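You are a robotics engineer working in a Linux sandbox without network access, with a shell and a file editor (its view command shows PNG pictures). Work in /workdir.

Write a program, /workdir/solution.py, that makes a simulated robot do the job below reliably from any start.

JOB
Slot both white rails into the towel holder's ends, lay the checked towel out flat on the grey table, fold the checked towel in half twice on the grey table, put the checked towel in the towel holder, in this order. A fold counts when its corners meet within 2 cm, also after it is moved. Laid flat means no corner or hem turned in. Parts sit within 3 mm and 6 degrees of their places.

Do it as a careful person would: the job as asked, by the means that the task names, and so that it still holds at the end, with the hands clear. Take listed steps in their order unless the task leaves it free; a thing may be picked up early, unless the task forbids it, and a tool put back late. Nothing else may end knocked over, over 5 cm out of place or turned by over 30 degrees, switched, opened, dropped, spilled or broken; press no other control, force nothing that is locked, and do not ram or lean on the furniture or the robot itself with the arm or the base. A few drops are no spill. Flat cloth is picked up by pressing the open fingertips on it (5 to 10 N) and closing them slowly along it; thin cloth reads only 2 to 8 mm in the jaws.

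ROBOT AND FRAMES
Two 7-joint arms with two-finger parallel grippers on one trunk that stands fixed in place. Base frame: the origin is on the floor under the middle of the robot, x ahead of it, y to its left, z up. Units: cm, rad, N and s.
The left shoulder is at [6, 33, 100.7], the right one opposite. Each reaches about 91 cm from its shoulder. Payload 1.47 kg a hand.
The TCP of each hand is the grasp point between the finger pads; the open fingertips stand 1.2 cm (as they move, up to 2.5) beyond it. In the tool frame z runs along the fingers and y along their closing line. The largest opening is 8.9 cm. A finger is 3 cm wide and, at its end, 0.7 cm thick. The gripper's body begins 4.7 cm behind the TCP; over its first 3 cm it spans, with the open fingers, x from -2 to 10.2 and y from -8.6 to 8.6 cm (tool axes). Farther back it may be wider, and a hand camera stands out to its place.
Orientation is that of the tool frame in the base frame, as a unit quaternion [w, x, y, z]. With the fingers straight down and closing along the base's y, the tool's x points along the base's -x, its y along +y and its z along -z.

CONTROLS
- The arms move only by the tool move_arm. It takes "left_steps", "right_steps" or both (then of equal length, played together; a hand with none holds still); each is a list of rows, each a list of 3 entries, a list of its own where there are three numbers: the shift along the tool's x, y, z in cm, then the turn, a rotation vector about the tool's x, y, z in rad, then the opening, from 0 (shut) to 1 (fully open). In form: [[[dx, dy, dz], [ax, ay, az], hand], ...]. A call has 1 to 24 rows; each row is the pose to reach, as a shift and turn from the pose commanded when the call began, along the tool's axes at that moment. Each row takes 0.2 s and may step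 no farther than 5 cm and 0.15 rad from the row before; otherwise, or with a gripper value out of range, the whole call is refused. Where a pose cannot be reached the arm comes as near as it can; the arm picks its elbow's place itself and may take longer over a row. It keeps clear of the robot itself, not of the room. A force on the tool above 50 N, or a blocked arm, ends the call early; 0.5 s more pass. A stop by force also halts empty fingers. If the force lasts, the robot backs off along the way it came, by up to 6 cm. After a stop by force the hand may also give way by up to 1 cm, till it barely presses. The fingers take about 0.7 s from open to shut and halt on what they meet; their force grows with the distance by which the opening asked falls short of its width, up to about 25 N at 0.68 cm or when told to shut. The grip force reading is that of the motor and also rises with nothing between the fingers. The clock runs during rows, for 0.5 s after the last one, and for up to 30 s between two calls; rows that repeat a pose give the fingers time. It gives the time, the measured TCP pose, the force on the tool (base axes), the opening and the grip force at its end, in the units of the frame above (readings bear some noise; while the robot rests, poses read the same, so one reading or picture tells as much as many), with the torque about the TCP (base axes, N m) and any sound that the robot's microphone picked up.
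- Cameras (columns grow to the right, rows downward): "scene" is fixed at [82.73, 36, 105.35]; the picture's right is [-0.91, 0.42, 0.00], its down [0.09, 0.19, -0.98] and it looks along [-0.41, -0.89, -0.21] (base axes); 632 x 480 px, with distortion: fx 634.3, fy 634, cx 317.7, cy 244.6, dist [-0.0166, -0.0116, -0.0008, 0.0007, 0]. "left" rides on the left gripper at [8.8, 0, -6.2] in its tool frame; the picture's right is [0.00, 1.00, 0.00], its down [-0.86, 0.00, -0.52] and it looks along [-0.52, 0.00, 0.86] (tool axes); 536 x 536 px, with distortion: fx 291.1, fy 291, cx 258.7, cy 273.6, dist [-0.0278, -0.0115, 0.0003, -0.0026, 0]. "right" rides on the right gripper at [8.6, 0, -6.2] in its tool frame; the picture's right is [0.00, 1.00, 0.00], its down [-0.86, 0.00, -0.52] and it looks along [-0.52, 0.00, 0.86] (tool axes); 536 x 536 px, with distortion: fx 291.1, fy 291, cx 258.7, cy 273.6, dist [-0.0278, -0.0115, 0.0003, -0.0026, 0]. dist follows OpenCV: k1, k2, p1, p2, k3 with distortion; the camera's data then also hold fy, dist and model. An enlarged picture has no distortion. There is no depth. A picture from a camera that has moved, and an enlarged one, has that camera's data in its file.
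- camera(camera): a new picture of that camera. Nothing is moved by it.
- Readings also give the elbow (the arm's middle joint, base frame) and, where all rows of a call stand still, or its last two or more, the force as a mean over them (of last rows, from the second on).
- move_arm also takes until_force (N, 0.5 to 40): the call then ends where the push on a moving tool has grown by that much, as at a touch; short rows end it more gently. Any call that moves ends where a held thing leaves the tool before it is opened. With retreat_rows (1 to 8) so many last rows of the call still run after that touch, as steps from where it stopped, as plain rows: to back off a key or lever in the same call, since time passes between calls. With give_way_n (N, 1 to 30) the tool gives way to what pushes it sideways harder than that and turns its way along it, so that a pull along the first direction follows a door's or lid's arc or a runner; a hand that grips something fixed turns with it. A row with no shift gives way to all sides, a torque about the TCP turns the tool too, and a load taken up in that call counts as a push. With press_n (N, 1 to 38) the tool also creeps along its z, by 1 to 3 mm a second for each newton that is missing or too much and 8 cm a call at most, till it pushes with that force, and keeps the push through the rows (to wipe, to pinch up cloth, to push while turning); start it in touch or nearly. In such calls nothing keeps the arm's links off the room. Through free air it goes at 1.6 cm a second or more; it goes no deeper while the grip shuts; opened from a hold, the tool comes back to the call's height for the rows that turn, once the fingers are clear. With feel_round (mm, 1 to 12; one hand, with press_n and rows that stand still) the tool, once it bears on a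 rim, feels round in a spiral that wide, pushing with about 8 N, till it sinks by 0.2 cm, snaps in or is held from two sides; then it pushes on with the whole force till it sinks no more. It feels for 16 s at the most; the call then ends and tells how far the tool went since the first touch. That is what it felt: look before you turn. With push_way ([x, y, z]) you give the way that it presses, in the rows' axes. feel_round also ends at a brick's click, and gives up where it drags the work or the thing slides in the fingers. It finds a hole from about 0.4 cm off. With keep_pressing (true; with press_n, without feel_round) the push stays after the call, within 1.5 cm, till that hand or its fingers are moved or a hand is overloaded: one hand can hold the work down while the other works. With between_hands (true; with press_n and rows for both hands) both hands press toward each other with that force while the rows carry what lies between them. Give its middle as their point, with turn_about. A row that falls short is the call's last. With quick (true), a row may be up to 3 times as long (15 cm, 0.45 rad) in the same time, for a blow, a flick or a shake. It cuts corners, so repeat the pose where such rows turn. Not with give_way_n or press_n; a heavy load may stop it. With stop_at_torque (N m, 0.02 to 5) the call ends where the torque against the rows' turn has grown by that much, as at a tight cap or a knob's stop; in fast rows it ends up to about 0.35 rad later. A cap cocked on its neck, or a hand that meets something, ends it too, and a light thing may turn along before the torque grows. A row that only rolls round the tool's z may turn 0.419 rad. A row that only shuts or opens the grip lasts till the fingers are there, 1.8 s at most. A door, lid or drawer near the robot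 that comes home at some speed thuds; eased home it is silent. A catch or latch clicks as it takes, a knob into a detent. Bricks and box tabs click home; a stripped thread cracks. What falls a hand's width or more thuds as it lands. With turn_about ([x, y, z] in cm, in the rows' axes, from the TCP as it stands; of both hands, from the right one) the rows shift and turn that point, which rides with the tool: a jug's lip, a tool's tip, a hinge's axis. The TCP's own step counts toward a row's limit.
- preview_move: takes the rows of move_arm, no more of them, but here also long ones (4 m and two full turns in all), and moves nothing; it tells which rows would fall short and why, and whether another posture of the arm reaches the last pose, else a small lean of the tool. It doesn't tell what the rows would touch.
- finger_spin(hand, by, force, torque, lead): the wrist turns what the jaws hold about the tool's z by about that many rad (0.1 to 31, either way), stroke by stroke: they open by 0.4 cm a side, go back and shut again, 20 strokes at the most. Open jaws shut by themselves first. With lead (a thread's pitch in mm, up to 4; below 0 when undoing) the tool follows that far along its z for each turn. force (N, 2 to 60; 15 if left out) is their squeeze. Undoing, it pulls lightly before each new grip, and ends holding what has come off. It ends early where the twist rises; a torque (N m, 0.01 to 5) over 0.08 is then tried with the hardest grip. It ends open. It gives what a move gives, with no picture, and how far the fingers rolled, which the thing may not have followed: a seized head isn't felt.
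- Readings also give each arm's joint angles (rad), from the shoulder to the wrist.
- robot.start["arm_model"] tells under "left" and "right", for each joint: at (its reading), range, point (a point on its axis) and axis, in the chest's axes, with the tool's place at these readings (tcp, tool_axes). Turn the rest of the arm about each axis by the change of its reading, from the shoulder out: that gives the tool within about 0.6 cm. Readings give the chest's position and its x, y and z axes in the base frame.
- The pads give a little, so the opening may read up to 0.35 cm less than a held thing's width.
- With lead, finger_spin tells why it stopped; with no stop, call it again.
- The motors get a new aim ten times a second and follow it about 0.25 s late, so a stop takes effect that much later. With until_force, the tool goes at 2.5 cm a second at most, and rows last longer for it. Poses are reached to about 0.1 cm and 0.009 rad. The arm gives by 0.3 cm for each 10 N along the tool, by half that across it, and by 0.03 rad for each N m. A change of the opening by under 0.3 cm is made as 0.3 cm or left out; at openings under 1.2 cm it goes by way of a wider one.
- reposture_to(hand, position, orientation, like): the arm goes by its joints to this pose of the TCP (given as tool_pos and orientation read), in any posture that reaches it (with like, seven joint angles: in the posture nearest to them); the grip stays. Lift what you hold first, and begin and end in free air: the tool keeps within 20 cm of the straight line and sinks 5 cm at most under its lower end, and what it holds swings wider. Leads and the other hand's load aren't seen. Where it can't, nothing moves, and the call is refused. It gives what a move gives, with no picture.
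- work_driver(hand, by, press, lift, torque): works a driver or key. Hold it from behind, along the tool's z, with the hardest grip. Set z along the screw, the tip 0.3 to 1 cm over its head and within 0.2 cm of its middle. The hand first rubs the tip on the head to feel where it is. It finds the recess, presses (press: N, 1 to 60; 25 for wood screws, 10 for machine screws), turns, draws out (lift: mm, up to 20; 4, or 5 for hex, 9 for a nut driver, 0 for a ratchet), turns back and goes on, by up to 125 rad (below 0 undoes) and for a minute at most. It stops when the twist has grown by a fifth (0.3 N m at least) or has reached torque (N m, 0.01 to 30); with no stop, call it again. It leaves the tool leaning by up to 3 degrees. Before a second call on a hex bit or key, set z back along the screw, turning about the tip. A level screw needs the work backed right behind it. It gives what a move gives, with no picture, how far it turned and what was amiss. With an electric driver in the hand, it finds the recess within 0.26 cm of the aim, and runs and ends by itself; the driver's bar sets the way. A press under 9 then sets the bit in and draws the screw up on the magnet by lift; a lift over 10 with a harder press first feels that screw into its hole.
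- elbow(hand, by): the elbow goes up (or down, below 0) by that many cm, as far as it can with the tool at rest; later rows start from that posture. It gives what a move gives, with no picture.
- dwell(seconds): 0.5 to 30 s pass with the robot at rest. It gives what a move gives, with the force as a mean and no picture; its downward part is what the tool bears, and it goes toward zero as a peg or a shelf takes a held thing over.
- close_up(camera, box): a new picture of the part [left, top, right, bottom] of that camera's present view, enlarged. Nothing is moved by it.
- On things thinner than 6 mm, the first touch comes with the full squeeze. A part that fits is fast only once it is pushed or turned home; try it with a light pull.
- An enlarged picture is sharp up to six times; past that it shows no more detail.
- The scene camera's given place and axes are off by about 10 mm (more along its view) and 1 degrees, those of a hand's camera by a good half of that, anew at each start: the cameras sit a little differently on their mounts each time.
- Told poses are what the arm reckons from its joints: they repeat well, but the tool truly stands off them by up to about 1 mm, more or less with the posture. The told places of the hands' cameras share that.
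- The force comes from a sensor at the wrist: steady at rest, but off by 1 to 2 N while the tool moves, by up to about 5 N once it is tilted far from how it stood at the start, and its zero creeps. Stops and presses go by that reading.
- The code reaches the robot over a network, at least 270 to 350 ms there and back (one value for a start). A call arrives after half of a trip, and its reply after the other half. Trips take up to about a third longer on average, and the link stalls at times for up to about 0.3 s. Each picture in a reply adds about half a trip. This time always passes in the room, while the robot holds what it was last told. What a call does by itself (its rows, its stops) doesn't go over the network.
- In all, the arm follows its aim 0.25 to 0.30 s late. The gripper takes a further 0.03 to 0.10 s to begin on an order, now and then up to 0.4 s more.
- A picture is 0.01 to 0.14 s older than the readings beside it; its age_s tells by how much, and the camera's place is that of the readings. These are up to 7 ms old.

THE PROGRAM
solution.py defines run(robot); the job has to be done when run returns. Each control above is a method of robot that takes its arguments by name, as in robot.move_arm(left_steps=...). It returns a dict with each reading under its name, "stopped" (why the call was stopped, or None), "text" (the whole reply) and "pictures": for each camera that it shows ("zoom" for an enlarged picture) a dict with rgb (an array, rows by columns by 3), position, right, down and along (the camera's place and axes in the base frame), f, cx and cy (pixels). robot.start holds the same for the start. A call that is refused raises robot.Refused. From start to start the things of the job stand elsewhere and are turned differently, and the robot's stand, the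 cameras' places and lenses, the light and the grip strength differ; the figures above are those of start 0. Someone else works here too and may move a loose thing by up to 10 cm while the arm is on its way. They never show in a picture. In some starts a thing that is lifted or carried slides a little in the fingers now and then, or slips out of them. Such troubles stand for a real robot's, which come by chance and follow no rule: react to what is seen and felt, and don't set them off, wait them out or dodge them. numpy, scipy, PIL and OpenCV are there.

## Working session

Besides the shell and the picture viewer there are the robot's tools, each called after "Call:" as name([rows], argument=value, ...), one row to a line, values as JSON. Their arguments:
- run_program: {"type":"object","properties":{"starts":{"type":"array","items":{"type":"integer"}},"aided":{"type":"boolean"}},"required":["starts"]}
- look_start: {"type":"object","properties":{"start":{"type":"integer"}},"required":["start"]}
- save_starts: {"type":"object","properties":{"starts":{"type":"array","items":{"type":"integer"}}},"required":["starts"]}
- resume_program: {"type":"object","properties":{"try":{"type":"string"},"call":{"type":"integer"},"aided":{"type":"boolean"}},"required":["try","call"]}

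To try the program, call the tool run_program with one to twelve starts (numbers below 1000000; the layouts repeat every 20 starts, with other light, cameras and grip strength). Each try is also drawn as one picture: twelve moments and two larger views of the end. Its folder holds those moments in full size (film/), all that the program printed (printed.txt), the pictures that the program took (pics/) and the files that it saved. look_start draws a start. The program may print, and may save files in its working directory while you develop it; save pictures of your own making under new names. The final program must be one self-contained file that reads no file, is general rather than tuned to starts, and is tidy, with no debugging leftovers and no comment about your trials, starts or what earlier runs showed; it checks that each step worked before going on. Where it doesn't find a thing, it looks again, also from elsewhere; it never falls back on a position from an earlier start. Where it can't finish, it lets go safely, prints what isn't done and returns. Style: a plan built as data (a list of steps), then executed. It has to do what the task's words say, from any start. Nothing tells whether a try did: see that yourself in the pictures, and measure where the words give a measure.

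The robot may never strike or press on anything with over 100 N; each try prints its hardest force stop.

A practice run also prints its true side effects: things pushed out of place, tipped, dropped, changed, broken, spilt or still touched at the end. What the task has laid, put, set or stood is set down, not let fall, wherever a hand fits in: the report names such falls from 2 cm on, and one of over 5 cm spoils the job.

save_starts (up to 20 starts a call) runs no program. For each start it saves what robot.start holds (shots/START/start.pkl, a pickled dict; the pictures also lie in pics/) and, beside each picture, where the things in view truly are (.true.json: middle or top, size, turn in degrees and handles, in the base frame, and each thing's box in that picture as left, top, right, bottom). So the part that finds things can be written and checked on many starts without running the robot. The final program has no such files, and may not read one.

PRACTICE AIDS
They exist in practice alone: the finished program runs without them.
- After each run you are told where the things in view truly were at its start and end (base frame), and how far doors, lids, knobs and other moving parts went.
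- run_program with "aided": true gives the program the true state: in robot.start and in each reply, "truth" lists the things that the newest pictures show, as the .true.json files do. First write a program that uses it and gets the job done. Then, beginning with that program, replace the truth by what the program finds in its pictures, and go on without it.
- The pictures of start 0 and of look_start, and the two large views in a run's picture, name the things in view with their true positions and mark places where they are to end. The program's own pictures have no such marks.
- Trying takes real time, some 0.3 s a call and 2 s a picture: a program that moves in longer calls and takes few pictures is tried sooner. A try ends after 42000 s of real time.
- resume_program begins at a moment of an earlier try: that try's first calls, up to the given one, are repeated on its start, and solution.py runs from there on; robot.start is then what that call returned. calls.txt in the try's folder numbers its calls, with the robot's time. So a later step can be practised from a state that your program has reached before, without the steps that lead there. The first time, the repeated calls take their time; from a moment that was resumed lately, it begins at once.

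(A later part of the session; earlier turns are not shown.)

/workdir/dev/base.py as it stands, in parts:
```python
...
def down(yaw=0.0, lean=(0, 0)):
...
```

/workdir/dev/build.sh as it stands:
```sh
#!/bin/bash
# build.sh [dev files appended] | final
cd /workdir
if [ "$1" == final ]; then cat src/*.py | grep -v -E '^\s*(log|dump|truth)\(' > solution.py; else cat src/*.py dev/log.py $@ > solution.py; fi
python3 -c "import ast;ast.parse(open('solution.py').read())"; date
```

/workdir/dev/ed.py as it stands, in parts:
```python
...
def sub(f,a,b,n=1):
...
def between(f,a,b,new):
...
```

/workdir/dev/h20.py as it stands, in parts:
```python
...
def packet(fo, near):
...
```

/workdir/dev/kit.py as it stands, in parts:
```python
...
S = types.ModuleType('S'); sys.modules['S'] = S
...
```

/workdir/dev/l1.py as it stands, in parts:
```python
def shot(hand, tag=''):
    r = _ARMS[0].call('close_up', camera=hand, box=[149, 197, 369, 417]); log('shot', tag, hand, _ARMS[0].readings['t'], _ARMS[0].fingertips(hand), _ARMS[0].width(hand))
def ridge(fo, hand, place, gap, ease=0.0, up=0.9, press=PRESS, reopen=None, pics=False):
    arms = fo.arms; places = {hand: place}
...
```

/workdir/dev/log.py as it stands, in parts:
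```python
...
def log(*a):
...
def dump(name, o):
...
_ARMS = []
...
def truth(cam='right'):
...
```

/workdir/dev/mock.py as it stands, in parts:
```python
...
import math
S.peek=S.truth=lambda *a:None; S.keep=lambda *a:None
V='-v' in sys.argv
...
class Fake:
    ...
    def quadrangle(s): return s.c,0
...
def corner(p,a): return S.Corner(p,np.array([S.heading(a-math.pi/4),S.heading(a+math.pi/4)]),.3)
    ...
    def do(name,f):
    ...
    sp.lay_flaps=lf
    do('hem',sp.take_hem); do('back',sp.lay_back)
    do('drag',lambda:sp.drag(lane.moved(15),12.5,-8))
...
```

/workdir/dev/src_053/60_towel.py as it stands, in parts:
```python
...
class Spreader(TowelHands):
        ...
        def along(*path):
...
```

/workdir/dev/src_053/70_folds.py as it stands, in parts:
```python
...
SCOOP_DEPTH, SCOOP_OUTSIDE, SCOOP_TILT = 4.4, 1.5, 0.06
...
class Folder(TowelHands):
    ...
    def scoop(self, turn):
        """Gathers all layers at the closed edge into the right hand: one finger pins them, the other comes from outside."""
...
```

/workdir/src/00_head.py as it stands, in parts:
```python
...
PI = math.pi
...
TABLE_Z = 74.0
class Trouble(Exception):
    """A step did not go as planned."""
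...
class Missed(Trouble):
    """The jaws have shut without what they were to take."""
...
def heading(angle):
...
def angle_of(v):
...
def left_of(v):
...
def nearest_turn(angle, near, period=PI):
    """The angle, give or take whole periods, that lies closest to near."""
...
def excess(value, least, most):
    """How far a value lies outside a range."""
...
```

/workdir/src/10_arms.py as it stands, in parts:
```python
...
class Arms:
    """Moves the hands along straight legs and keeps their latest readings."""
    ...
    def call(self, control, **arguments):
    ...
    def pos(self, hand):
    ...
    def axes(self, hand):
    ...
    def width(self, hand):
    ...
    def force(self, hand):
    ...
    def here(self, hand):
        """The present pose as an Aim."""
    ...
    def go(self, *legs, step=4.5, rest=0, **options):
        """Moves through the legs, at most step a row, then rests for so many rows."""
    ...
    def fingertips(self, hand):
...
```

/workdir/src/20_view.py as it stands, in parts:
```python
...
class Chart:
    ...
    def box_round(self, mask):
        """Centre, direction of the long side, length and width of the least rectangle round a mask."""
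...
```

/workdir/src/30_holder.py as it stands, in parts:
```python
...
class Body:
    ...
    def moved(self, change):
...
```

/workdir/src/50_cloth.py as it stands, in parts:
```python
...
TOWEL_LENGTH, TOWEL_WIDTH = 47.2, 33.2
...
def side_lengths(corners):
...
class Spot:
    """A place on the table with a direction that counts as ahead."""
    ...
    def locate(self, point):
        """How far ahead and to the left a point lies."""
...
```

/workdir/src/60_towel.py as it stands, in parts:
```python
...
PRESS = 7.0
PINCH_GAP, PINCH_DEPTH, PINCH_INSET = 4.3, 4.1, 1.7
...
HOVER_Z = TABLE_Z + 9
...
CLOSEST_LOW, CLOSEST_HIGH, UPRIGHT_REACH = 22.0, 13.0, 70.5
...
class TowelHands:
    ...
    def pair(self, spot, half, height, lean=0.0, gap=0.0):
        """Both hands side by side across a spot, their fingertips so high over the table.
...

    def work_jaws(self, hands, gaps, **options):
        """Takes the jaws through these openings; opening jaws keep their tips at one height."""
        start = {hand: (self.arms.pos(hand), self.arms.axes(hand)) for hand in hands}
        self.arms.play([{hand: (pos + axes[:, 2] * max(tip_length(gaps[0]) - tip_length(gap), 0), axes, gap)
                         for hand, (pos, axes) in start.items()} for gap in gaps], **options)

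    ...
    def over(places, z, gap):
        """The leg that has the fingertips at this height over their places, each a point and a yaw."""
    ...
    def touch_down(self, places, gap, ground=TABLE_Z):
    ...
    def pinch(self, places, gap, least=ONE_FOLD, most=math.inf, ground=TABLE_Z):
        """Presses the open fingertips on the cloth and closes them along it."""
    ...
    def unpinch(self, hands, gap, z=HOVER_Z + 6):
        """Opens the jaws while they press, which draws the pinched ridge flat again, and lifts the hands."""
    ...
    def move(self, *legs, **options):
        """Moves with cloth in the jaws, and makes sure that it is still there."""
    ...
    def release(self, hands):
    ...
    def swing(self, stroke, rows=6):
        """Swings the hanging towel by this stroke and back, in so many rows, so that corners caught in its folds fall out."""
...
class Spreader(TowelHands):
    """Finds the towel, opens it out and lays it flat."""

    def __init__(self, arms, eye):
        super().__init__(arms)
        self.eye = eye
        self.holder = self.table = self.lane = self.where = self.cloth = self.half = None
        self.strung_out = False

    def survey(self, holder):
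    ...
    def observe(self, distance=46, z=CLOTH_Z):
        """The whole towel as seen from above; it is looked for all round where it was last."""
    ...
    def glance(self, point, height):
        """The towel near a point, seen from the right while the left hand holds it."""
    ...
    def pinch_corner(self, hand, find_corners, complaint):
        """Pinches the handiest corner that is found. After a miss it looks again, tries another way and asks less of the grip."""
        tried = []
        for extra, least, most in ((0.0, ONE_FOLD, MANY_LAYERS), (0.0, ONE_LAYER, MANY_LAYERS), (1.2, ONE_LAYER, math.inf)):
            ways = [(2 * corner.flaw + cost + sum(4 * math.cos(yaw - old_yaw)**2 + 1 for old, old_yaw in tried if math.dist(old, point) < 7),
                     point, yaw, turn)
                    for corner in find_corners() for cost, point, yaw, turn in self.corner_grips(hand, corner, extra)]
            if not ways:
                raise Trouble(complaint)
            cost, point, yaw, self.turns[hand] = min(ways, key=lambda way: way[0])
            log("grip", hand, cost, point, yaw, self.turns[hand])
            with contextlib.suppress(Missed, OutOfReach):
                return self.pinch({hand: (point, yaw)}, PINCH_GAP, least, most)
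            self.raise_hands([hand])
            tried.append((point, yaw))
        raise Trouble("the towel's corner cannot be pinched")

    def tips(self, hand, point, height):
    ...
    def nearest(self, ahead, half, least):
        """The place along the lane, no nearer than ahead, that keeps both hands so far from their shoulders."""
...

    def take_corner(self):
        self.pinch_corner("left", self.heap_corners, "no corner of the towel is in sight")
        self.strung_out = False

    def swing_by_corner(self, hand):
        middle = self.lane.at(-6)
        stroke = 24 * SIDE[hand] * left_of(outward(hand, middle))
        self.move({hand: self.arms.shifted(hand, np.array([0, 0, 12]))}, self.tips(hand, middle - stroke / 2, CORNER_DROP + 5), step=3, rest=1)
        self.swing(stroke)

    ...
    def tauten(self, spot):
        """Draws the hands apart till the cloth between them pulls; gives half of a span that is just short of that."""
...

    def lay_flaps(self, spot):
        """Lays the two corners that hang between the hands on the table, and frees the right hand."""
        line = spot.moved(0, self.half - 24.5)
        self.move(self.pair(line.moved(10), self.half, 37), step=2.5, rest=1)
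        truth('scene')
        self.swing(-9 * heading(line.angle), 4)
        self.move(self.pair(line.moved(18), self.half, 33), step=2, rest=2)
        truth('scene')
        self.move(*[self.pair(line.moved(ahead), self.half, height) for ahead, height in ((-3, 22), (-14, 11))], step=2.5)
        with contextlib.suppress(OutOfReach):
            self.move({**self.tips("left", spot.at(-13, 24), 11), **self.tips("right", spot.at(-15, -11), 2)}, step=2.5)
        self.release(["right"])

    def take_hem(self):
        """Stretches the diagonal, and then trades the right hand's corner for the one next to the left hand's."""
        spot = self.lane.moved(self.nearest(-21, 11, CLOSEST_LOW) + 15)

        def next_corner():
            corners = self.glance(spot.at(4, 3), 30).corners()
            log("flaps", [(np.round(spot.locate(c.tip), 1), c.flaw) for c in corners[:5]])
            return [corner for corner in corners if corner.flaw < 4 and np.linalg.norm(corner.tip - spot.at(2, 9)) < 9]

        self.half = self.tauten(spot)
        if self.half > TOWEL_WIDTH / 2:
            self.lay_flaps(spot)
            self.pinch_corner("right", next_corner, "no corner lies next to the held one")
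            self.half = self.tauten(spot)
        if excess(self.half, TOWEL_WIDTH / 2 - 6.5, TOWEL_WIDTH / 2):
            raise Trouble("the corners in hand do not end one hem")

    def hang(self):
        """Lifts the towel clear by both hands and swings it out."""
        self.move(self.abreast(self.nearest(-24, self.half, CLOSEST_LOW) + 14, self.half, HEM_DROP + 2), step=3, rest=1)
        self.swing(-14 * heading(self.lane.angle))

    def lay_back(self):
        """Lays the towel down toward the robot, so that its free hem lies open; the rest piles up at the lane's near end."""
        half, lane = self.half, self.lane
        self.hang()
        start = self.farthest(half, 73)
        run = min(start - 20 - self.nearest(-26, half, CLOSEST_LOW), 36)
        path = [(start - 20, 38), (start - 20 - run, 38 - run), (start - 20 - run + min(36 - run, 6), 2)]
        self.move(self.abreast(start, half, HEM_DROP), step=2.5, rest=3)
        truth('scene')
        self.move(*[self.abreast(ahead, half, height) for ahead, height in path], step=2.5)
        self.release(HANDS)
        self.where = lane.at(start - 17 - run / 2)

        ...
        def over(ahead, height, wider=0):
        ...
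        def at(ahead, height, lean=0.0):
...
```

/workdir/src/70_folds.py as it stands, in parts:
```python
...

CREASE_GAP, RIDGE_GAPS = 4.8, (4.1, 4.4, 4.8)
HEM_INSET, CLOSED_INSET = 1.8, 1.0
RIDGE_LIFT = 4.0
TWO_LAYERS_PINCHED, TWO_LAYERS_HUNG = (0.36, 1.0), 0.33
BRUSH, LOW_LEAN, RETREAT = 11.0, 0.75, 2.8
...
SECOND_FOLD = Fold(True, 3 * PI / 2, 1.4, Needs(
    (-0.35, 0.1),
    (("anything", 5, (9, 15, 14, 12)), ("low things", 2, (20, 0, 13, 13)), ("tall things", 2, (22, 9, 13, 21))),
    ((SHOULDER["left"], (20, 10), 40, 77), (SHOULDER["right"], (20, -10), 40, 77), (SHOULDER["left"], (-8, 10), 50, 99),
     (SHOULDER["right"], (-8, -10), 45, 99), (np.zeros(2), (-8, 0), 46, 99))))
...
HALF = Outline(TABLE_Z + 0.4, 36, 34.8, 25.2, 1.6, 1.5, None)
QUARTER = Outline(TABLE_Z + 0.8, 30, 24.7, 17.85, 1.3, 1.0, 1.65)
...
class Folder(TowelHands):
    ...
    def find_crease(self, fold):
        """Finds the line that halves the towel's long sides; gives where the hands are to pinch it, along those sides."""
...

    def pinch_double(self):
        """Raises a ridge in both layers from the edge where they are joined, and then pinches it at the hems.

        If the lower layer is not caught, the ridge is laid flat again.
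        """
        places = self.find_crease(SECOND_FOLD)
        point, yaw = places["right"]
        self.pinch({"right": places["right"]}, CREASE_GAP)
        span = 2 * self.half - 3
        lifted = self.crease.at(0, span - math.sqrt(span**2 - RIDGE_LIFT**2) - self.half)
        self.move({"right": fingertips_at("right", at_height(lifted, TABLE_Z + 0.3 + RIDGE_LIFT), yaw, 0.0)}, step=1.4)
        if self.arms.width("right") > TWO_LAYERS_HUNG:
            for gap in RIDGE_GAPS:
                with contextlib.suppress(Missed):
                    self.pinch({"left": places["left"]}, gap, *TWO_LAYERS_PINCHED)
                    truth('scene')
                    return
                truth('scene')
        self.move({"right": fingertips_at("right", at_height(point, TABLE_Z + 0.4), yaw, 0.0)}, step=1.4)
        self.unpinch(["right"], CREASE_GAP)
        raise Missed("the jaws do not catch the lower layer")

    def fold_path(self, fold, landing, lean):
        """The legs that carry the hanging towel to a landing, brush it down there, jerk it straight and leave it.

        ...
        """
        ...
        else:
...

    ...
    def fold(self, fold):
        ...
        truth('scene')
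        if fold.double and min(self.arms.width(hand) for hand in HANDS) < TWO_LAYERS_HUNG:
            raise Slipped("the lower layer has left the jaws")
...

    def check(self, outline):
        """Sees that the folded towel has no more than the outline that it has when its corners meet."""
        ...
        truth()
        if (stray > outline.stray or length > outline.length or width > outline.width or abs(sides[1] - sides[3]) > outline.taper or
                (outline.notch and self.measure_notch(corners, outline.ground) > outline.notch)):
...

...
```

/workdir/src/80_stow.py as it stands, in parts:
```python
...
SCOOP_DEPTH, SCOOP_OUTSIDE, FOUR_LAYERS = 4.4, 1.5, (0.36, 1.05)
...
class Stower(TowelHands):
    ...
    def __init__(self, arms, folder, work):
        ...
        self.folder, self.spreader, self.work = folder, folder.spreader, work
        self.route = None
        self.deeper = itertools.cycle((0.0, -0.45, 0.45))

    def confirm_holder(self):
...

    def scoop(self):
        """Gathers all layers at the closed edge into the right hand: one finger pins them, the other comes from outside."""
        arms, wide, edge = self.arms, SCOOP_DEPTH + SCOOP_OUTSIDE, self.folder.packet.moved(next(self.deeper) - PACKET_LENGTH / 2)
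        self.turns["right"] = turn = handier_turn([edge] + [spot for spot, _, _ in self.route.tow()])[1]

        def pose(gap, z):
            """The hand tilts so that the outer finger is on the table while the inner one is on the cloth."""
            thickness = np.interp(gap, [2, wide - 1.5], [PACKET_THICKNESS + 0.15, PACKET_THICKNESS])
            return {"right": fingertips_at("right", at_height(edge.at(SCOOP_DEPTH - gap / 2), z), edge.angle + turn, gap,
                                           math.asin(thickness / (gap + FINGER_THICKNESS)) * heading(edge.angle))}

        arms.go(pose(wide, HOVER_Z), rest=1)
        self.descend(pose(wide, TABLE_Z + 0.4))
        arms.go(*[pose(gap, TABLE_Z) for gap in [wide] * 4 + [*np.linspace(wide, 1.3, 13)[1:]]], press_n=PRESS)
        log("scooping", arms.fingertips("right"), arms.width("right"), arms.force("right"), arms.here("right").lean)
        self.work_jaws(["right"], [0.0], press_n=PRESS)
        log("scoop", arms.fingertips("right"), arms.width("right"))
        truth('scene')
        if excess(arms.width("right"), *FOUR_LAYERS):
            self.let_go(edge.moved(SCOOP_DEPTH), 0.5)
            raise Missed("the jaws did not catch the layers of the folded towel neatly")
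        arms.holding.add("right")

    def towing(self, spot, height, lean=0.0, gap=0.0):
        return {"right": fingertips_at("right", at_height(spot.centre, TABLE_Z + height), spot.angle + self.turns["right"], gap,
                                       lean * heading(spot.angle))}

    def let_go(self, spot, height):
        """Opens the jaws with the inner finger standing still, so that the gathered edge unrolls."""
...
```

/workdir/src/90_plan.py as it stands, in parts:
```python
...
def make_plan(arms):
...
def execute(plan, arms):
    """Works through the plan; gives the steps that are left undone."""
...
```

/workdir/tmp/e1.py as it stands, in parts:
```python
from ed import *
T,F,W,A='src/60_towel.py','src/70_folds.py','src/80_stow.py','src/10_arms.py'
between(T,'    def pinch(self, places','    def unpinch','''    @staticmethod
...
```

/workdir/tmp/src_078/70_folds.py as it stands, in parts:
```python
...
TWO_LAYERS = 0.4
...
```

```bash
cd /workdir; cat > tmp/e5.py <<'EOF'
from ed import *
T,F,W,A,P='src/60_towel.py','src/70_folds.py','src/80_stow.py','src/10_arms.py','src/90_plan.py'
sub(T,'''    def work_jaws(self, hands, gaps, **options):
        """Takes the jaws through these openings; opening jaws keep their tips at one height."""
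        start = {hand: (self.arms.pos(hand), self.arms.axes(hand)) for hand in hands}''','''    def work_jaws(self, hands, gaps, rise=0.0, **options):
        """Takes the jaws through these openings; opening jaws keep their tips at one height."""
        start = {hand: (self.arms.pos(hand) + [0, 0, rise], self.arms.axes(hand)) for hand in hands}''')
sub(F,'CREASE_GAP, RIDGE_GAPS = 4.8, (4.1, 4.4, 4.8)','CREASE_GAP, RIDGE_GAPS, RIDGE_STANDS = 4.8, (5.1, 5.7, 6.5), 3.1')
sub(F,'TWO_LAYERS_PINCHED, TWO_LAYERS_HUNG = (0.36, 1.0), 0.33','TWO_LAYERS = (0.325, 1.0)')
sub(F,'< TWO_LAYERS_HUNG:','< TWO_LAYERS[0]:')
between(F,'    def pinch_double(self):','    def fold_path','''    def pinch_ridge(self, hand, place):
        """Pinches a ridge in both layers, and lifts it a little to feel that the lower one comes along.

        The fingers press only till the ridge stands, since they would pin the lower layer down.
        """
        places = {hand: place}
        for gap in RIDGE_GAPS:
            self.touch_down(places, gap)
            self.work_jaws(places, [gap, *np.linspace(gap, RIDGE_STANDS, 5)], press_n=PRESS)
            log(shot(hand, 'p1'))
            self.work_jaws(places, [RIDGE_STANDS] * 3 + [2.2, 0.0], rise=0.8)
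            log("pinch", [(hand, self.arms.fingertips(hand), self.arms.width(hand), self.arms.force(hand)[2])])
            self.arms.go(self.over(places, TABLE_Z + 2.2, 0.0), step=1, rest=1)
            log("lifted", self.arms.width(hand))
            log(shot(hand, 'lifted'))
            if not excess(self.arms.width(hand), *TWO_LAYERS):
                self.arms.holding.add(hand)
                return
            self.flatten_ridge(places)
        raise Missed("the jaws do not catch the lower layer")

    def flatten_ridge(self, places):
        self.arms.go(self.over(places, TABLE_Z + 0.4, 0.0), step=1.4)
        self.unpinch(places, CREASE_GAP, HOVER_Z)

    def pinch_double(self):
        """Raises a ridge from the edge where the layers are joined, and then pinches it at the hems."""
        places = self.find_crease(SECOND_FOLD)
        self.pinch_ridge("right", places["right"])
        span = 2 * self.half - 3
        lifted = self.crease.at(0, span - math.sqrt(span**2 - RIDGE_LIFT**2) - self.half)
        self.move(self.over({"right": (lifted, places["right"][1])}, TABLE_Z + 0.3 + RIDGE_LIFT, 0.0), step=1.4)
        try:
            self.pinch_ridge("left", places["left"])
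        except Missed:
            self.flatten_ridge({"right": places["right"]})
            raise
        truth('scene')

''')
between(F,'    def check(self, outline):','        if (stray > outline.stray','''    def locate(self, outline):
        """Finds where the folded towel lies now."""
        corners = self.spreader.observe(outline.distance, outline.ground).quadrangle()[0]
        self.packet = Spot(corners.mean(0), nearest_turn(angle_of((corners[[0, 3]] - corners[[1, 2]]).sum(0)), self.packet.angle))
        self.spreader.hems = heading(self.packet.angle + (0 if outline is HALF else PI / 2))
        dump("packet", self.packet)

    def check(self, outline):
        """Sees that the folded towel has no more than the outline that it has when its corners meet."""
        self.locate(outline)
        cloth = self.spreader.cloth
        corners, stray = cloth.quadrangle()
        sides, (length, width) = side_lengths(corners), cloth.chart.box_round(cloth.mask)[2:]
        log("folded", sides, stray, (length, width), corners.ravel())
        truth()
''')
# chirality
sub(T,'''    """Finds the towel, opens it out and lays it flat."""''','''    """Finds the towel, opens it out and lays it flat. hems is the way along which its hems lie, as long as that is known."""''')
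sub(T,'self.where = self.cloth = self.half = None\n        self.strung_out = False','self.where = self.cloth = self.half = self.hems = None\n        self.strung_out = self.hem_near = False')
sub(T,'''        """Pinches the handiest corner that is found. After''','''        """Pinches the handiest corner that is found, and gives it. After''')
sub(T,'''                     point, yaw, turn)
''','''                     corner, point, yaw, turn)
''')
sub(T,'cost, point, yaw, self.turns[hand] = min(ways','cost, corner, point, yaw, self.turns[hand] = min(ways')
sub(T,'''                return self.pinch({hand: (point, yaw)}, PINCH_GAP, least, most)
''','''                self.pinch({hand: (point, yaw)}, PINCH_GAP, least, most)
                return corner
''')
between(T,'    def take_corner(self):','    def swing_by_corner','''    def take_corner(self):
        """Takes a corner with the left hand, and notes whether its hem will hang on the robot's side of the diagonal."""
        edges = self.pinch_corner("left", self.heap_corners, "no corner of the towel is in sight").edges
        self.hem_near = self.hems is not None and abs(edges[0] @ self.hems) > abs(edges[1] @ self.hems)
        log("hem near", self.hem_near, self.hems)
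        self.strung_out, self.hems = False, None

''')
between(T,'    def lay_flaps(self, spot):','    def hang(self):','''    def lay_flaps(self, spot):
        """Lays the two corners that hang between the hands on the table, the one that ends the left hand's hem on top.

        Then it frees the right hand.
        """
        line, way = spot.moved(0, self.half - 24.5), -1 if self.hem_near else 1
        self.move(self.pair(line.moved(8), self.half, 37), step=2.5, rest=1)
        truth('scene')
        self.swing(-9 * heading(line.angle), 4)
        self.move(self.pair(line.moved(16 * way), self.half, 33), step=2, rest=2)
        truth('scene')
        self.move(*[self.pair(line.moved(ahead * way), self.half, height) for ahead, height in ((-5, 22), (-16, 11))], step=2.5)
        with contextlib.suppress(OutOfReach):
            self.move({**self.tips("left", spot.at(-15 * way, 24), 12 - way), **self.tips("right", spot.at(-17 * way, -11), 2)}, step=2.5)
        self.release(["right"])

    def take_hem(self):
        """Stretches the diagonal, and then trades the right hand's corner for the one next to the left hand's."""
        spot = self.lane.moved(self.nearest(-21, 11, CLOSEST_LOW) + 17)

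        def next_corner():
            corners = self.glance(spot.at(-2 if self.hem_near else 2, 3), 30).corners()
            log("flaps", [(np.round(spot.locate(c.tip), 1), c.flaw) for c in corners[:5]])
            return [corner for corner in corners if corner.flaw < 4 and math.dist(corner.tip, spot.at(0, 9)) < 9]

        self.half = self.tauten(spot.moved(-2))
        if self.half > TOWEL_WIDTH / 2:
            self.lay_flaps(spot)
            self.pinch_corner("right", next_corner, "no corner lies next to the held one")
            self.half = self.tauten(spot.moved(-2))
        if excess(self.half, TOWEL_WIDTH / 2 - 6.5, TOWEL_WIDTH / 2):
            raise Trouble("the corners in hand do not end one hem")

''')
sub(T,"        self.where = lane.at(start - 17 - run / 2)","        self.where, self.hems = lane.at(start - 17 - run / 2), left_of(heading(lane.angle))")
# scoop
sub(W,"        self.route = None\n        self.deeper = itertools.cycle((0.0, -0.45, 0.45))\n","        self.route = None\n")
between(W,'    def scoop(self):','        self.turns["right"] = turn','''    def scoop(self):
        """Takes the closed edge. After a miss it looks again and takes more of the towel, or less."""
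        for deeper in (0.0, 0.5, -0.5):
            length = side_lengths(self.spreader.cloth.quadrangle()[0])[::2].mean()
            if self.gather(self.folder.packet.moved(deeper - length / 2)):
                self.arms.holding.add("right")
                return
            self.folder.locate(QUARTER)
            truth()
        raise Missed("the jaws do not catch the layers of the folded towel neatly")

    def gather(self, edge):
        """Gathers all layers at an edge into the right hand, or lets them go. One finger pins them, the other comes from outside."""
        arms, wide = self.arms, SCOOP_DEPTH + SCOOP_OUTSIDE
''')
between(W,'''        log("scooping", ''','    def towing','''        log("scooping", arms.fingertips("right"), arms.width("right"), arms.force("right"), arms.here("right").lean)
        log(shot("right", "scooping"))
        self.work_jaws(["right"], [0.0], press_n=PRESS)
        log("scoop", arms.fingertips("right"), arms.width("right"))
        log(shot("right", "scoop"))
        caught = not excess(arms.width("right"), *FOUR_LAYERS)
        if not caught:
            self.let_go(edge.moved(SCOOP_DEPTH), 0.5)
        return caught

''')
open('dev/log.py','a').write('''def shot(hand, tag=''):
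    _ARMS[0].call('close_up', camera=hand, box=[149, 197, 369, 417]); log('shot', tag, hand, _ARMS[0].readings['t'], _ARMS[0].fingertips(hand), _ARMS[0].width(hand))
''')
sub('dev/mock.py','S.peek=S.truth=','S.shot=S.peek=S.truth=')
sub('dev/mock.py',"    do('hem',sp.take_hem)","    sp.hem_near='-m' in sys.argv; do('hem',sp.take_hem)")
EOF
PYTHONPATH=dev python3 tmp/e5.py; bash dev/build.sh dev/h9.py; python3 dev/undef.py; cd dev; (python3 mock.py $(cat all.txt) > ../tmp/mock_a.txt 2>&1 &) ; python3 mock.py -m $(cat all.txt) > ../tmp/mock_b.txt 2>&1; sleep 3; diff ../tmp/mock_a.txt ../tmp/mock_b.txt; grep -v -E "lane|lies at|route" ../tmp/mock_a.txt | head -30; grep -h "^folded" ../runs/08[1-4]*/log.txt | awk '$2+0<30' | cut -c1-60 | head -0; for f in ../runs/0[78]*/log.txt; do grep -B12 "STEP gather" $f | grep "^folded" | cut -c1-50; done | head -20
```

```text
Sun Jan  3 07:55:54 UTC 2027
undefined set()
unused {'restore'}
unknown attrs set()
  L2 [ 58.   -24.31] 4
folded [23.54 16.82 23.51 17.06] 0.69 [24.0, 17.34
folded [23.66 17.09 23.52 16.7 ] 0.7 [23.91, 17.3]
folded [23.22 16.67 22.79 17.  ] 0.62 [23.79, 17.2
folded [23.13 16.65 23.27 16.92] 0.52 [23.79, 17.2
folded [23.47 16.5  23.7  17.29] 0.77 [23.94, 17.3
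folded [23.73 17.27 23.5  16.5 ] 0.8 [24.0, 17.43]
folded [23.35 16.69 23.27 17.05] 0.33 [23.81, 17.1
folded [23.14 17.12 23.39 16.62] 0.35 [23.91, 17.2
folded [23.13 16.84 23.94 17.07] 0.71 [24.25, 17.2
folded [23.88 17.24 23.2  16.78] 0.78 [24.2, 17.35
folded [22.99 16.93 23.13 17.12] 0.65 [23.79, 17.4
folded [23.06 16.88 23.21 17.  ] 0.58 [23.72, 17.4
folded [22.43 16.97 22.53 16.95] 0.82 [23.37, 17.4
folded [22.28 16.84 22.25 16.96] 0.94 [23.18, 17.3
folded [23.54 16.53 23.63 17.37] 0.82 [23.91, 17.6
folded [23.66 17.29 23.51 16.49] 0.86 [23.92, 17.6
```

```bash
cd /workdir; cat > dev/h30.py <<'EOF'
_begin = begin
_FOLDED = []
def begin(step):
    t = _ARMS[0].readings['t']
    again = 'a corner' in step.name or 'lay the towel flat' in step.name
    if 'fold it in half' in step.name: _FOLDED.append(t)
    if (_FOLDED and again) or (t > CAP and ('a corner' in step.name or 'rail' in step.name)): raise SystemError('time')
    _begin(step)
CAP = 620
def run(robot):
    arms = Arms(robot)
    try: print([s.name for s in execute(make_plan(arms), arms)])
    except SystemError: print('time cap')
EOF
bash dev/build.sh dev/h30.py
```

```text
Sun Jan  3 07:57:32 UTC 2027
```

Call:
run_program(starts=[300,301,302,303,304,305,306,307,308,309,310,311], aided=true)

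```text
start 300: the program ran to its end; ended at 622 s after 238 calls; force stops 0; side effects: none; picture: runs/091_start300/film.png
truly, at the start (base frame, cm): towel holder middle [51.0, -52.2, 76.5], turned -93.0 degrees; white rail middle [51.2, -48.6, 76.9], turned -3.0 degrees; white rail middle [50.8, -55.8, 76.9], turned -3.0 degrees; checked towel middle [56.0, -15.1, 76.3], its own corners [[46.2, -16.8, 74.1], [52.9, -24.6, 74.9], [69.2, -6.7, 74.1], [50.2, -18.6, 78.7]], 18% lying open; grey table top [68.5, -28.0, 74.0], turned 90.0 degrees; towel holder top [51.0, -52.2, 74.8], turned -93.0 degrees
truly, at the end (base frame, cm): towel holder middle [51.1, -52.3, 76.5], turned -93.0 degrees; white rail middle [66.6, -53.1, 76.9], turned -93.0 degrees; white rail middle [35.6, -51.4, 76.9], turned -93.0 degrees; checked towel middle [51.3, -53.4, 75.3], its own corners [[60.7, -62.6, 76.2], [61.5, -62.7, 74.9], [61.2, -63.3, 74.9], [60.5, -63.2, 75.3]], 24% lying open; grey table top [68.5, -28.0, 74.0], turned 90.0 degrees; towel holder top [51.1, -52.3, 74.8], turned -93.0 degrees
[]

start 301: the program ran to its end; ended at 515 s after 198 calls; force stops 0; side effects: none; picture: runs/091_start301/film.png
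truly, at the start (base frame, cm): towel holder middle [42.1, -55.4, 76.5], turned 78.0 degrees; white rail middle [41.3, -58.9, 76.9], turned 168.0 degrees; white rail middle [42.8, -51.9, 76.9], turned 168.0 degrees; checked towel middle [46.0, -20.2, 76.3], its own corners [[36.2, -21.8, 74.1], [42.9, -29.6, 74.9], [59.2, -11.7, 74.1], [40.2, -23.6, 78.7]], 18% lying open; grey table top [58.5, -33.0, 74.0], turned 90.0 degrees; towel holder top [42.1, -55.4, 74.8], turned 78.0 degrees; laundry tub middle [48.2, 17.4, 78.2], turned -79.0 degrees
truly, at the end (base frame, cm): towel holder middle [42.1, -55.4, 76.5], turned 78.0 degrees; white rail middle [26.8, -52.2, 76.9], turned 79.0 degrees; white rail middle [57.3, -58.5, 76.9], turned 78.0 degrees; checked towel middle [55.5, -16.5, 74.4], its own corners [[63.3, -5.2, 74.8], [62.9, -5.0, 74.1], [63.5, -5.0, 74.3], [63.7, -5.7, 74.4]], 26% lying open; grey table top [58.5, -33.0, 74.0], turned 90.0 degrees; towel holder top [42.1, -55.4, 74.8], turned 78.0 degrees; laundry tub middle [48.2, 17.4, 78.2], turned -79.0 degrees
Could not see that the second fold meets: the towel's corners do not meet.
time cap

start 302: the program ran to its end; ended at 709 s after 263 calls; force stops 0; side effects: none; picture: runs/091_start302/film.png
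truly, at the start (base frame, cm): towel holder middle [44.3, -49.7, 76.5], turned 161.0 degrees; white rail middle [47.8, -50.9, 76.9], turned -109.0 degrees; white rail middle [40.9, -48.6, 76.9], turned -109.0 degrees; checked towel middle [51.0, -15.2, 76.3], its own corners [[41.2, -16.8, 74.1], [47.9, -24.6, 74.9], [64.2, -6.7, 74.1], [45.2, -18.6, 78.7]], 18% lying open; grey table top [63.5, -28.0, 74.0], turned 90.0 degrees; towel holder top [44.3, -49.7, 74.8], turned 161.0 degrees
truly, at the end (base frame, cm): towel holder middle [44.4, -49.7, 76.5], turned 161.0 degrees; white rail middle [49.3, -34.9, 76.9], turned -19.0 degrees; white rail middle [39.4, -64.5, 76.9], turned -19.0 degrees; checked towel middle [53.0, -9.4, 74.4], its own corners [[63.4, -0.7, 75.1], [62.7, 0.0, 74.1], [65.8, -3.2, 74.1], [63.0, -0.8, 74.1]], 28% lying open; grey table top [63.5, -28.0, 74.0], turned 90.0 degrees; towel holder top [44.4, -49.7, 74.8], turned 161.0 degrees
Could not pinch its new middle: the jaws do not catch the lower layer.
Could not see that the second fold meets: the towel's corners do not meet.
time cap

start 303: the program ran to its end; ended at 563 s after 222 calls; force stops 0; side effects: none; picture: runs/091_start303/film.png
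truly, at the start (base frame, cm): towel holder middle [49.5, -47.7, 76.5], turned 12.0 degrees; white rail middle [45.9, -48.4, 76.9], turned 102.0 degrees; white rail middle [53.0, -46.9, 76.9], turned 102.0 degrees; checked towel middle [46.0, -10.2, 76.3], its own corners [[36.2, -11.8, 74.1], [42.9, -19.6, 74.9], [59.2, -1.7, 74.1], [40.2, -13.6, 78.7]], 18% lying open; grey table top [58.5, -23.0, 74.0], turned 90.0 degrees; towel holder top [49.5, -47.7, 74.8], turned 12.0 degrees
truly, at the end (base frame, cm): towel holder middle [49.5, -47.6, 76.5], turned 12.0 degrees; white rail middle [52.8, -62.8, 76.9], turned -168.0 degrees; white rail middle [46.2, -32.4, 76.9], turned -168.0 degrees; checked towel middle [50.5, -46.8, 75.1], its own corners [[56.9, -35.1, 75.4], [56.3, -34.3, 74.9], [57.3, -34.8, 75.0], [57.5, -35.0, 75.1]], 26% lying open; grey table top [58.5, -23.0, 74.0], turned 90.0 degrees; towel holder top [49.5, -47.6, 74.8], turned 12.0 degrees; laundry tub middle [49.3, 24.9, 78.2], turned -104.0 degrees
[]

start 304: the program ran to its end; ended at 838 s after 299 calls; force stops 0; side effects: none; picture: runs/091_start304/film.png
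truly, at the start (base frame, cm): towel holder middle [43.1, -46.6, 76.5], turned 74.0 degrees; white rail middle [42.1, -50.1, 76.9], turned 164.0 degrees; white rail middle [44.1, -43.1, 76.9], turned 164.0 degrees; checked towel middle [46.0, -5.1, 76.3], its own corners [[36.2, -6.8, 74.1], [42.9, -14.6, 74.9], [59.2, 3.3, 74.1], [40.2, -8.6, 78.7]], 18% lying open; grey table top [58.5, -18.0, 74.0], turned 90.0 degrees; towel holder top [43.1, -46.6, 74.8], turned 74.0 degrees
truly, at the end (base frame, cm): towel holder middle [43.2, -46.7, 76.5], turned 74.0 degrees; white rail middle [28.3, -42.3, 76.9], turned 74.0 degrees; white rail middle [58.1, -51.0, 76.9], turned 74.0 degrees; checked towel middle [56.5, -0.3, 74.3], its own corners [[66.6, 9.6, 74.5], [64.2, 8.3, 74.5], [65.5, 10.2, 74.1], [65.3, 9.7, 75.1]], 27% lying open; grey table top [58.5, -18.0, 74.0], turned 90.0 degrees; towel holder top [43.2, -46.7, 74.8], turned 74.0 degrees
Could not fold it in half again: move_arm was refused: row 1 steps farther than a row can; nothing moved.
time cap

start 305: the program ran to its end; ended at 736 s after 252 calls; force stops 0; side effects: none; picture: runs/091_start305/film.png
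truly, at the start (base frame, cm): towel holder middle [48.4, -42.5, 76.5], turned 83.0 degrees; white rail middle [47.9, -46.0, 76.9], turned 173.0 degrees; white rail middle [48.8, -38.9, 76.9], turned 173.0 degrees; checked towel middle [56.0, -10.2, 76.3], its own corners [[46.2, -11.8, 74.1], [52.9, -19.6, 74.9], [69.2, -1.7, 74.1], [50.2, -13.6, 78.7]], 18% lying open; grey table top [68.5, -23.0, 74.0], turned 90.0 degrees; towel holder top [48.4, -42.5, 74.8], turned 83.0 degrees; laundry tub middle [70.9, 23.9, 78.2], turned -114.0 degrees
truly, at the end (base frame, cm): towel holder middle [48.4, -42.5, 76.5], turned 83.0 degrees; white rail middle [32.9, -40.6, 76.9], turned 83.0 degrees; white rail middle [63.8, -44.3, 76.9], turned 83.0 degrees; checked towel middle [36.5, -7.9, 75.2], its own corners [[47.4, -14.5, 74.1], [37.0, -7.6, 74.3], [33.2, 5.2, 75.6], [36.0, -19.2, 75.3]], 36% lying open; grey table top [68.5, -23.0, 74.0], turned 90.0 degrees; towel holder top [48.4, -42.5, 74.8], turned 83.0 degrees
Could not lay the towel flat: the towel's far hem does not lie open.
Could not take it by a hem: the corners in hand do not end one hem.
Could not lay the towel flat: the towel's far hem does not lie open.
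time cap

start 306: the program ran to its end; ended at 582 s after 230 calls; force stops 0; side effects: none; picture: runs/091_start306/film.png
truly, at the start (base frame, cm): towel holder middle [47.6, -45.7, 76.5], turned 161.0 degrees; white rail middle [51.0, -46.9, 76.9], turned -109.0 degrees; white rail middle [44.2, -44.5, 76.9], turned -109.0 degrees; checked towel middle [46.0, -10.2, 76.3], its own corners [[36.2, -11.8, 74.1], [42.9, -19.6, 74.9], [59.2, -1.7, 74.1], [40.2, -13.6, 78.7]], 18% lying open; grey table top [58.5, -23.0, 74.0], turned 90.0 degrees; towel holder top [47.6, -45.7, 74.8], turned 161.0 degrees; laundry tub middle [58.3, 28.5, 78.2], turned -65.0 degrees
truly, at the end (base frame, cm): towel holder middle [47.7, -45.6, 76.5], turned 161.0 degrees; white rail middle [42.7, -60.3, 76.9], turned 161.0 degrees; white rail middle [52.8, -31.0, 76.9], turned 161.0 degrees; checked towel middle [48.7, -45.3, 75.2], its own corners [[59.8, -38.0, 75.6], [59.7, -36.9, 74.9], [60.3, -38.0, 75.0], [60.3, -38.1, 75.2]], 26% lying open; grey table top [58.5, -23.0, 74.0], turned 90.0 degrees; towel holder top [47.7, -45.6, 74.8], turned 161.0 degrees; laundry tub middle [58.3, 28.5, 78.2], turned -65.0 degrees
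Could not see that it lies folded in the holder: the towel's corners do not meet.
time cap

start 307: the program ran to its end; ended at 1192 s after 398 calls; force stops 0; side effects: none; picture: runs/091_start307/film.png
truly, at the start (base frame, cm): towel holder middle [59.2, -48.1, 76.5], turned -143.0 degrees; white rail middle [62.1, -45.9, 76.9], turned -53.0 degrees; white rail middle [56.3, -50.2, 76.9], turned -53.0 degrees; checked towel middle [61.0, -10.1, 76.3], its own corners [[51.2, -11.8, 74.1], [57.9, -19.6, 74.9], [74.2, -1.7, 74.1], [55.2, -13.6, 78.7]], 18% lying open; grey table top [73.5, -23.0, 74.0], turned 90.0 degrees; towel holder top [59.2, -48.1, 74.8], turned -143.0 degrees
truly, at the end (base frame, cm): towel holder middle [59.2, -48.0, 76.5], turned -143.0 degrees; white rail middle [49.8, -35.6, 76.9], turned 37.0 degrees; white rail middle [68.6, -60.4, 76.9], turned 37.0 degrees; checked towel middle [55.6, -2.4, 74.3], its own corners [[65.6, 7.6, 74.5], [65.2, 7.5, 74.3], [64.6, 7.8, 74.1], [64.7, 7.8, 74.8]], 26% lying open; grey table top [73.5, -23.0, 74.0], turned 90.0 degrees; towel holder top [59.2, -48.0, 74.8], turned -143.0 degrees
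Could not slot the first rail: stopped in row 6 (right hand): the held thing left the tool; the commanded pose is now the measured one.
Could not take it by a hem: no corner lies next to the held one.
Could not lay the towel flat: the towel's far hem does not lie open.
Could not see that the second fold meets: the towel's corners do not meet.
time cap

start 308: the program ran to its end; ended at 759 s after 266 calls; force stops 0; side effects: none; picture: runs/091_start308/film.png
truly, at the start (base frame, cm): towel holder middle [55.4, -29.6, 76.5], turned -128.0 degrees; white rail middle [57.6, -26.7, 76.9], turned -38.0 degrees; white rail middle [53.2, -32.5, 76.9], turned -38.0 degrees; checked towel middle [61.0, -0.2, 76.3], its own corners [[51.2, -1.8, 74.1], [57.9, -9.6, 74.9], [74.2, 8.3, 74.1], [55.2, -3.6, 78.7]], 18% lying open; grey table top [73.5, -13.0, 74.0], turned 90.0 degrees; towel holder top [55.4, -29.6, 74.8], turned -128.0 degrees
truly, at the end (base frame, cm): towel holder middle [55.4, -29.6, 76.5], turned -127.0 degrees; white rail middle [43.1, -20.1, 76.9], turned 53.0 degrees; white rail middle [67.8, -39.1, 76.9], turned 53.0 degrees; checked towel middle [58.8, 8.3, 74.4], its own corners [[68.4, 18.2, 74.1], [68.2, 17.3, 76.0], [69.4, 16.9, 75.0], [68.9, 17.5, 75.0]], 27% lying open; grey table top [73.5, -13.0, 74.0], turned 90.0 degrees; towel holder top [55.4, -29.6, 74.8], turned -127.0 degrees
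Could not lay the towel flat: stopped in row 4 (right hand): the held thing left the tool; the commanded pose is now the measured one.
Could not see that the second fold meets: the towel's corners do not meet.
time cap

start 309: the program ran to its end; ended at 649 s after 244 calls; force stops 0; side effects: none; picture: runs/091_start309/film.png
truly, at the start (base frame, cm): towel holder middle [41.6, -49.0, 76.5], turned -24.0 degrees; white rail middle [38.3, -47.6, 76.9], turned 66.0 degrees; white rail middle [44.9, -50.5, 76.9], turned 66.0 degrees; checked towel middle [46.0, -10.1, 76.3], its own corners [[36.2, -11.8, 74.1], [42.9, -19.6, 74.9], [59.2, -1.7, 74.1], [40.2, -13.6, 78.7]], 18% lying open; grey table top [58.5, -23.0, 74.0], turned 90.0 degrees; towel holder top [41.6, -49.0, 74.8], turned -24.0 degrees; laundry tub middle [59.1, 25.7, 78.2], turned -87.0 degrees; teal t-shirt middle [60.6, -81.8, 77.6], its own corners (two of the hem, then the upper outer ends) [[62.0, -90.0, 74.6], [60.2, -83.1, 74.5], [71.0, -77.1, 74.5], [53.2, -87.5, 74.5]], the middle of its top edge [63.1, -74.0, 75.0], 19% lying open
truly, at the end (base frame, cm): towel holder middle [41.8, -48.9, 76.5], turned -24.0 degrees; white rail middle [35.4, -63.2, 76.9], turned 156.0 degrees; white rail middle [40.3, -48.7, 76.9], turned -114.0 degrees; checked towel middle [56.7, -6.1, 74.4], its own corners [[64.0, 5.5, 74.6], [63.1, 5.6, 74.1], [65.0, 5.2, 74.1], [64.9, 5.0, 74.5]], 26% lying open; grey table top [58.5, -23.0, 74.0], turned 90.0 degrees; towel holder top [41.8, -48.9, 74.8], turned -24.0 degrees
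Could not look at the holder again: a rail is not seen in its slot.
Could not slot the second rail: the rail does not go into its slot.
time cap

start 310: the program ran to its end; ended at 504 s after 238 calls; force stops 0; side effects: none; picture: runs/091_start310/film.png
truly, at the start (base frame, cm): towel holder middle [56.7, -55.3, 76.5], turned -102.0 degrees; white rail middle [57.5, -51.8, 76.9], turned -12.0 degrees; white rail middle [56.0, -58.8, 76.9], turned -12.0 degrees; checked towel middle [51.0, -20.2, 76.3], its own corners [[41.2, -21.8, 74.1], [47.9, -29.6, 74.9], [64.2, -11.7, 74.1], [45.2, -23.6, 78.7]], 18% lying open; grey table top [63.5, -33.0, 74.0], turned 90.0 degrees; towel holder top [56.7, -55.3, 74.8], turned -102.0 degrees
truly, at the end (base frame, cm): towel holder middle [56.8, -55.3, 76.5], turned -102.0 degrees; white rail middle [56.0, -59.2, 76.9], turned -12.0 degrees; white rail middle [45.1, -51.1, 79.2], turned -96.0 degrees; checked towel middle [51.0, -20.2, 76.3], its own corners [[41.2, -21.8, 74.1], [47.9, -29.6, 74.9], [64.2, -11.7, 74.1], [45.2, -23.6, 78.7]], 18% lying open; grey table top [63.5, -33.0, 74.0], turned 90.0 degrees
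Could not slot the first rail: stopped in row 18 (right hand): the held thing left the tool; the commanded pose is now the measured one.
Could not slot the first rail: the rail does not go into its slot.
Could not slot the first rail: the rail does not go into its slot.
Could not slot the first rail: the rail does not go into its slot.
Could not slot the first rail: right hand out of reach, approached as far as the arm can: row 1 (row 1: joint 1 at its end (1 is at the shoulder); short by 1.3 cm and 0.105 rad).
Could not slot the first rail: stopped in row 8 (right hand): the held thing left the tool; the commanded pose is now the measured one.
Could not slot the first rail: the rail does not go into its slot.
Could not slot the first rail: right hand out of reach, approached as far as the arm can: row 1 (row 1: joint 1 at its end (1 is at the shoulder); short by 1.3 cm and 0.122 rad).
['find the rails', 'slot the first rail', 'slot the second rail', 'find room on the table', 'take the towel by a corner', 'take the opposite corner', 'take it by a hem', 'lay it down by that hem', 'lay the towel flat', 'pinch its middle', 'fold it in half', 'see that the first fold meets', 'pinch its new middle', 'fold it in half again', 'look at the holder again', 'see that the second fold meets', 'slide the folded towel up to the holder', 'gather its closed edge', 'draw it into the holder', 'see that it lies folded in the holder', 'take the hands clear']

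start 311: the program ran to its end; ended at 673 s after 249 calls; force stops 0; side effects: none; picture: runs/091_start311/film.png
truly, at the start (base frame, cm): towel holder middle [55.1, -57.5, 76.5], turned 88.0 degrees; white rail middle [54.9, -61.1, 76.9], turned 178.0 degrees; white rail middle [55.2, -53.9, 76.9], turned 178.0 degrees; checked towel middle [56.0, -20.2, 76.3], its own corners [[46.2, -21.8, 74.1], [52.9, -29.6, 74.9], [69.2, -11.7, 74.1], [50.2, -23.6, 78.7]], 18% lying open; grey table top [68.5, -33.0, 74.0], turned 90.0 degrees; towel holder top [55.1, -57.5, 74.8], turned 88.0 degrees
truly, at the end (base frame, cm): towel holder middle [55.2, -57.6, 76.5], turned 88.0 degrees; white rail middle [39.7, -57.0, 76.9], turned 88.0 degrees; white rail middle [70.7, -58.2, 76.9], turned 88.0 degrees; checked towel middle [56.5, -57.8, 75.2], its own corners [[68.0, -65.4, 76.2], [67.9, -65.4, 74.9], [67.4, -66.3, 74.9], [67.4, -66.4, 75.0]], 26% lying open; grey table top [68.5, -33.0, 74.0], turned 90.0 degrees
Could not see that it lies folded in the holder: the towel's corners do not meet.
time cap
```

```bash
cd /workdir; python3 dev/hist.py 091 | cut -c1-460
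```

```text
091_start300 r R1 R2 
   C 125 (0.45) D (0.59) H s52 (0.28) s30 LB F 276 (0.28,0.66) P1 408 (0.24,0.28) F1 c1 {0.9} P2 473 (0.35) ^0.35 (0.45) ^0.45 F2 hold c2 {1.5} slide scoop 575 (0.84) tow c3 {1.6} END 616
091_start301 r R1 R2 
   C 123 (0.52) D (0.24) H s52 (0.24) s30 LB F 266 (0.2,0.44) P1 370 (0.24,0.24) F1 c1 {0.7} P2 419 (0.36) ^0.36 (0.56) ^0.56 F2 hold c2 {1.1} !!<t.'s corners do not meet>
091_start302 r R1 R2 
   C 133 (0.4) D (0.44) H s52 (0.84) (0.24) s24 LB F 305 (0.44,0.48) P1 411 (0.24,0.24) F1 c1 {2.4} P2 463 (0.28) ^0.28 (0.44) ^0.44 (1.12) ^1.12 (1.24) ^1.24 (1.08) ^1.08 !!<the jaws do not catch the lower layer> c1 {2.2} P2 610 (0.36) ^0.36 (0.36) ^0.36 F2 hold c2 {4.5} !!<t.'s corners do not meet>
091_start303 r R1 R2 
   C 126 (0.43) D (0.24) H s50 (0.24) s25 LB F 268 (0.24,0.24) P1 364 (0.24,0.24) F1 c1 {0.7} P2 412 (0.36) ^0.36 (0.48) ^0.48 F2 hold c2 {1.4} slide scoop 513 (0.92) tow c3 {1.4} END 551
091_start304 r R1 R2 
   C 129 (0.25) D (0.25) H s52 (0.47) s27 LB F 277 (0.53,0.25) flick flick TURN (1.05,0.25) (0.4,0.43) flick P1 700 (0.25,0.31) F1 c1 {2.6} P2 756 (0.4) ^0.4 (0.47) ^0.47 F2 !!<move_arm was refused: row 1 steps farther th>
091_start305 r R1 R2 
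   C 129 (0.47) D (0.72) (0.2) H s49 (0.2) s26 LB F 293 !!<t.'s far hem does not lie open> 
   C 315 (0.12) (1.25) (0.25) D (0.47) H s51 (0.25) s21 !!<the corners in hand do not end one hem> 
   C 548 (0.33) D (0.35) H s48 (0.0) (0.28) s24 LB F 713 !!<t.'s far hem does not lie open>
091_start306 r R1 R2 
   C 124 (0.45) D (0.13) (0.29) H s52 (0.48) s29 LB F 289 (0.19,0.26) P1 382 (0.58,0.26) F1 c1 {0.6} P2 444 (0.38) ^0.38 (0.61) ^0.61 F2 hold c2 {0.9} slide scoop 543 (0.77) tow c3 {1.4} !!<t.'s corners do not meet>
091_start307 r R1 !!<stopped in row 6 (right hand): the held thin> r R1 R2 
   C 172 (0.41) D (0.44) H s48 (0.07) !!<no corner lies next to the held one> 
   C 344 (0.44) D (0.54) H s44 (0.37) s27 LB F 489 !!<t.'s far hem does not lie open> 
   C 503 (0.44) D (0.31) H s52 (0.51) s30 LB F 664 (0.54,0.24) TURN (0.37,0.31) (0.48,0.51) P1 1038 (0.24,0.31) F1 c1 {0.5} P2 1101 (0.41) ^0.41 (0.61) ^0.61 F2 hold c2 {1.1} !!<t.'s corners do not meet>
091_start308 r R1 R2 
   C 149 (0.41) D (0.22) H s52 (0.63) s22 LB F 302 (0.22,0.67) !!<stopped in row 4 (right hand): the held thin> 
   C 371 (0.33) D (0.55) H s52 (0.22) s24 LB F 520 (0.22,0.18) P1 617 (0.22,0.22) F1 c1 {2.8} P2 671 (0.37) ^0.37 (0.41) ^0.41 F2 hold c2 {2.1} !!<t.'s corners do not meet>
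091_start309 r R1 R2 
   C 131 (0.24) D (0.53) H s52 (0.0) (0.36) s25 LB F 309 (0.19,0.48) P1 410 (0.24,0.24) F1 c1 {0.3} P2 464 (0.36) ^0.36 (0.41) ^0.41 F2 hold !!<a rail is not seen in its slot> r R1 R2 !!<the rail does not go into its slot>
091_start310 r R1 !!<stopped in row 18 (right hand): the held thi> r R1 !!<the rail does not go into its slot> r R1 !!<the rail does not go into its slot> r R1 !!<the rail does not go into its slot> r R1 !!<right hand out of reach, approached as far a> r R1 !!<stopped in row 8 (right hand): the held thin> r R1 !!<the rail does not go into its slot> r R1 !!<right hand out of reach, approached as far a>
091_start311 r R1 R2 
   C 130 (0.44) D (0.0) (0.52) H s51 (0.6) s30 LB F 299 (0.32,0.28) flick P1 463 (0.32,0.32) F1 c1 {0.9} P2 518 (0.4) ^0.4 (0.56) ^0.56 F2 hold c2 {1.5} slide scoop 627 (0.72) tow c3 {1.7} !!<t.'s corners do not meet>
```

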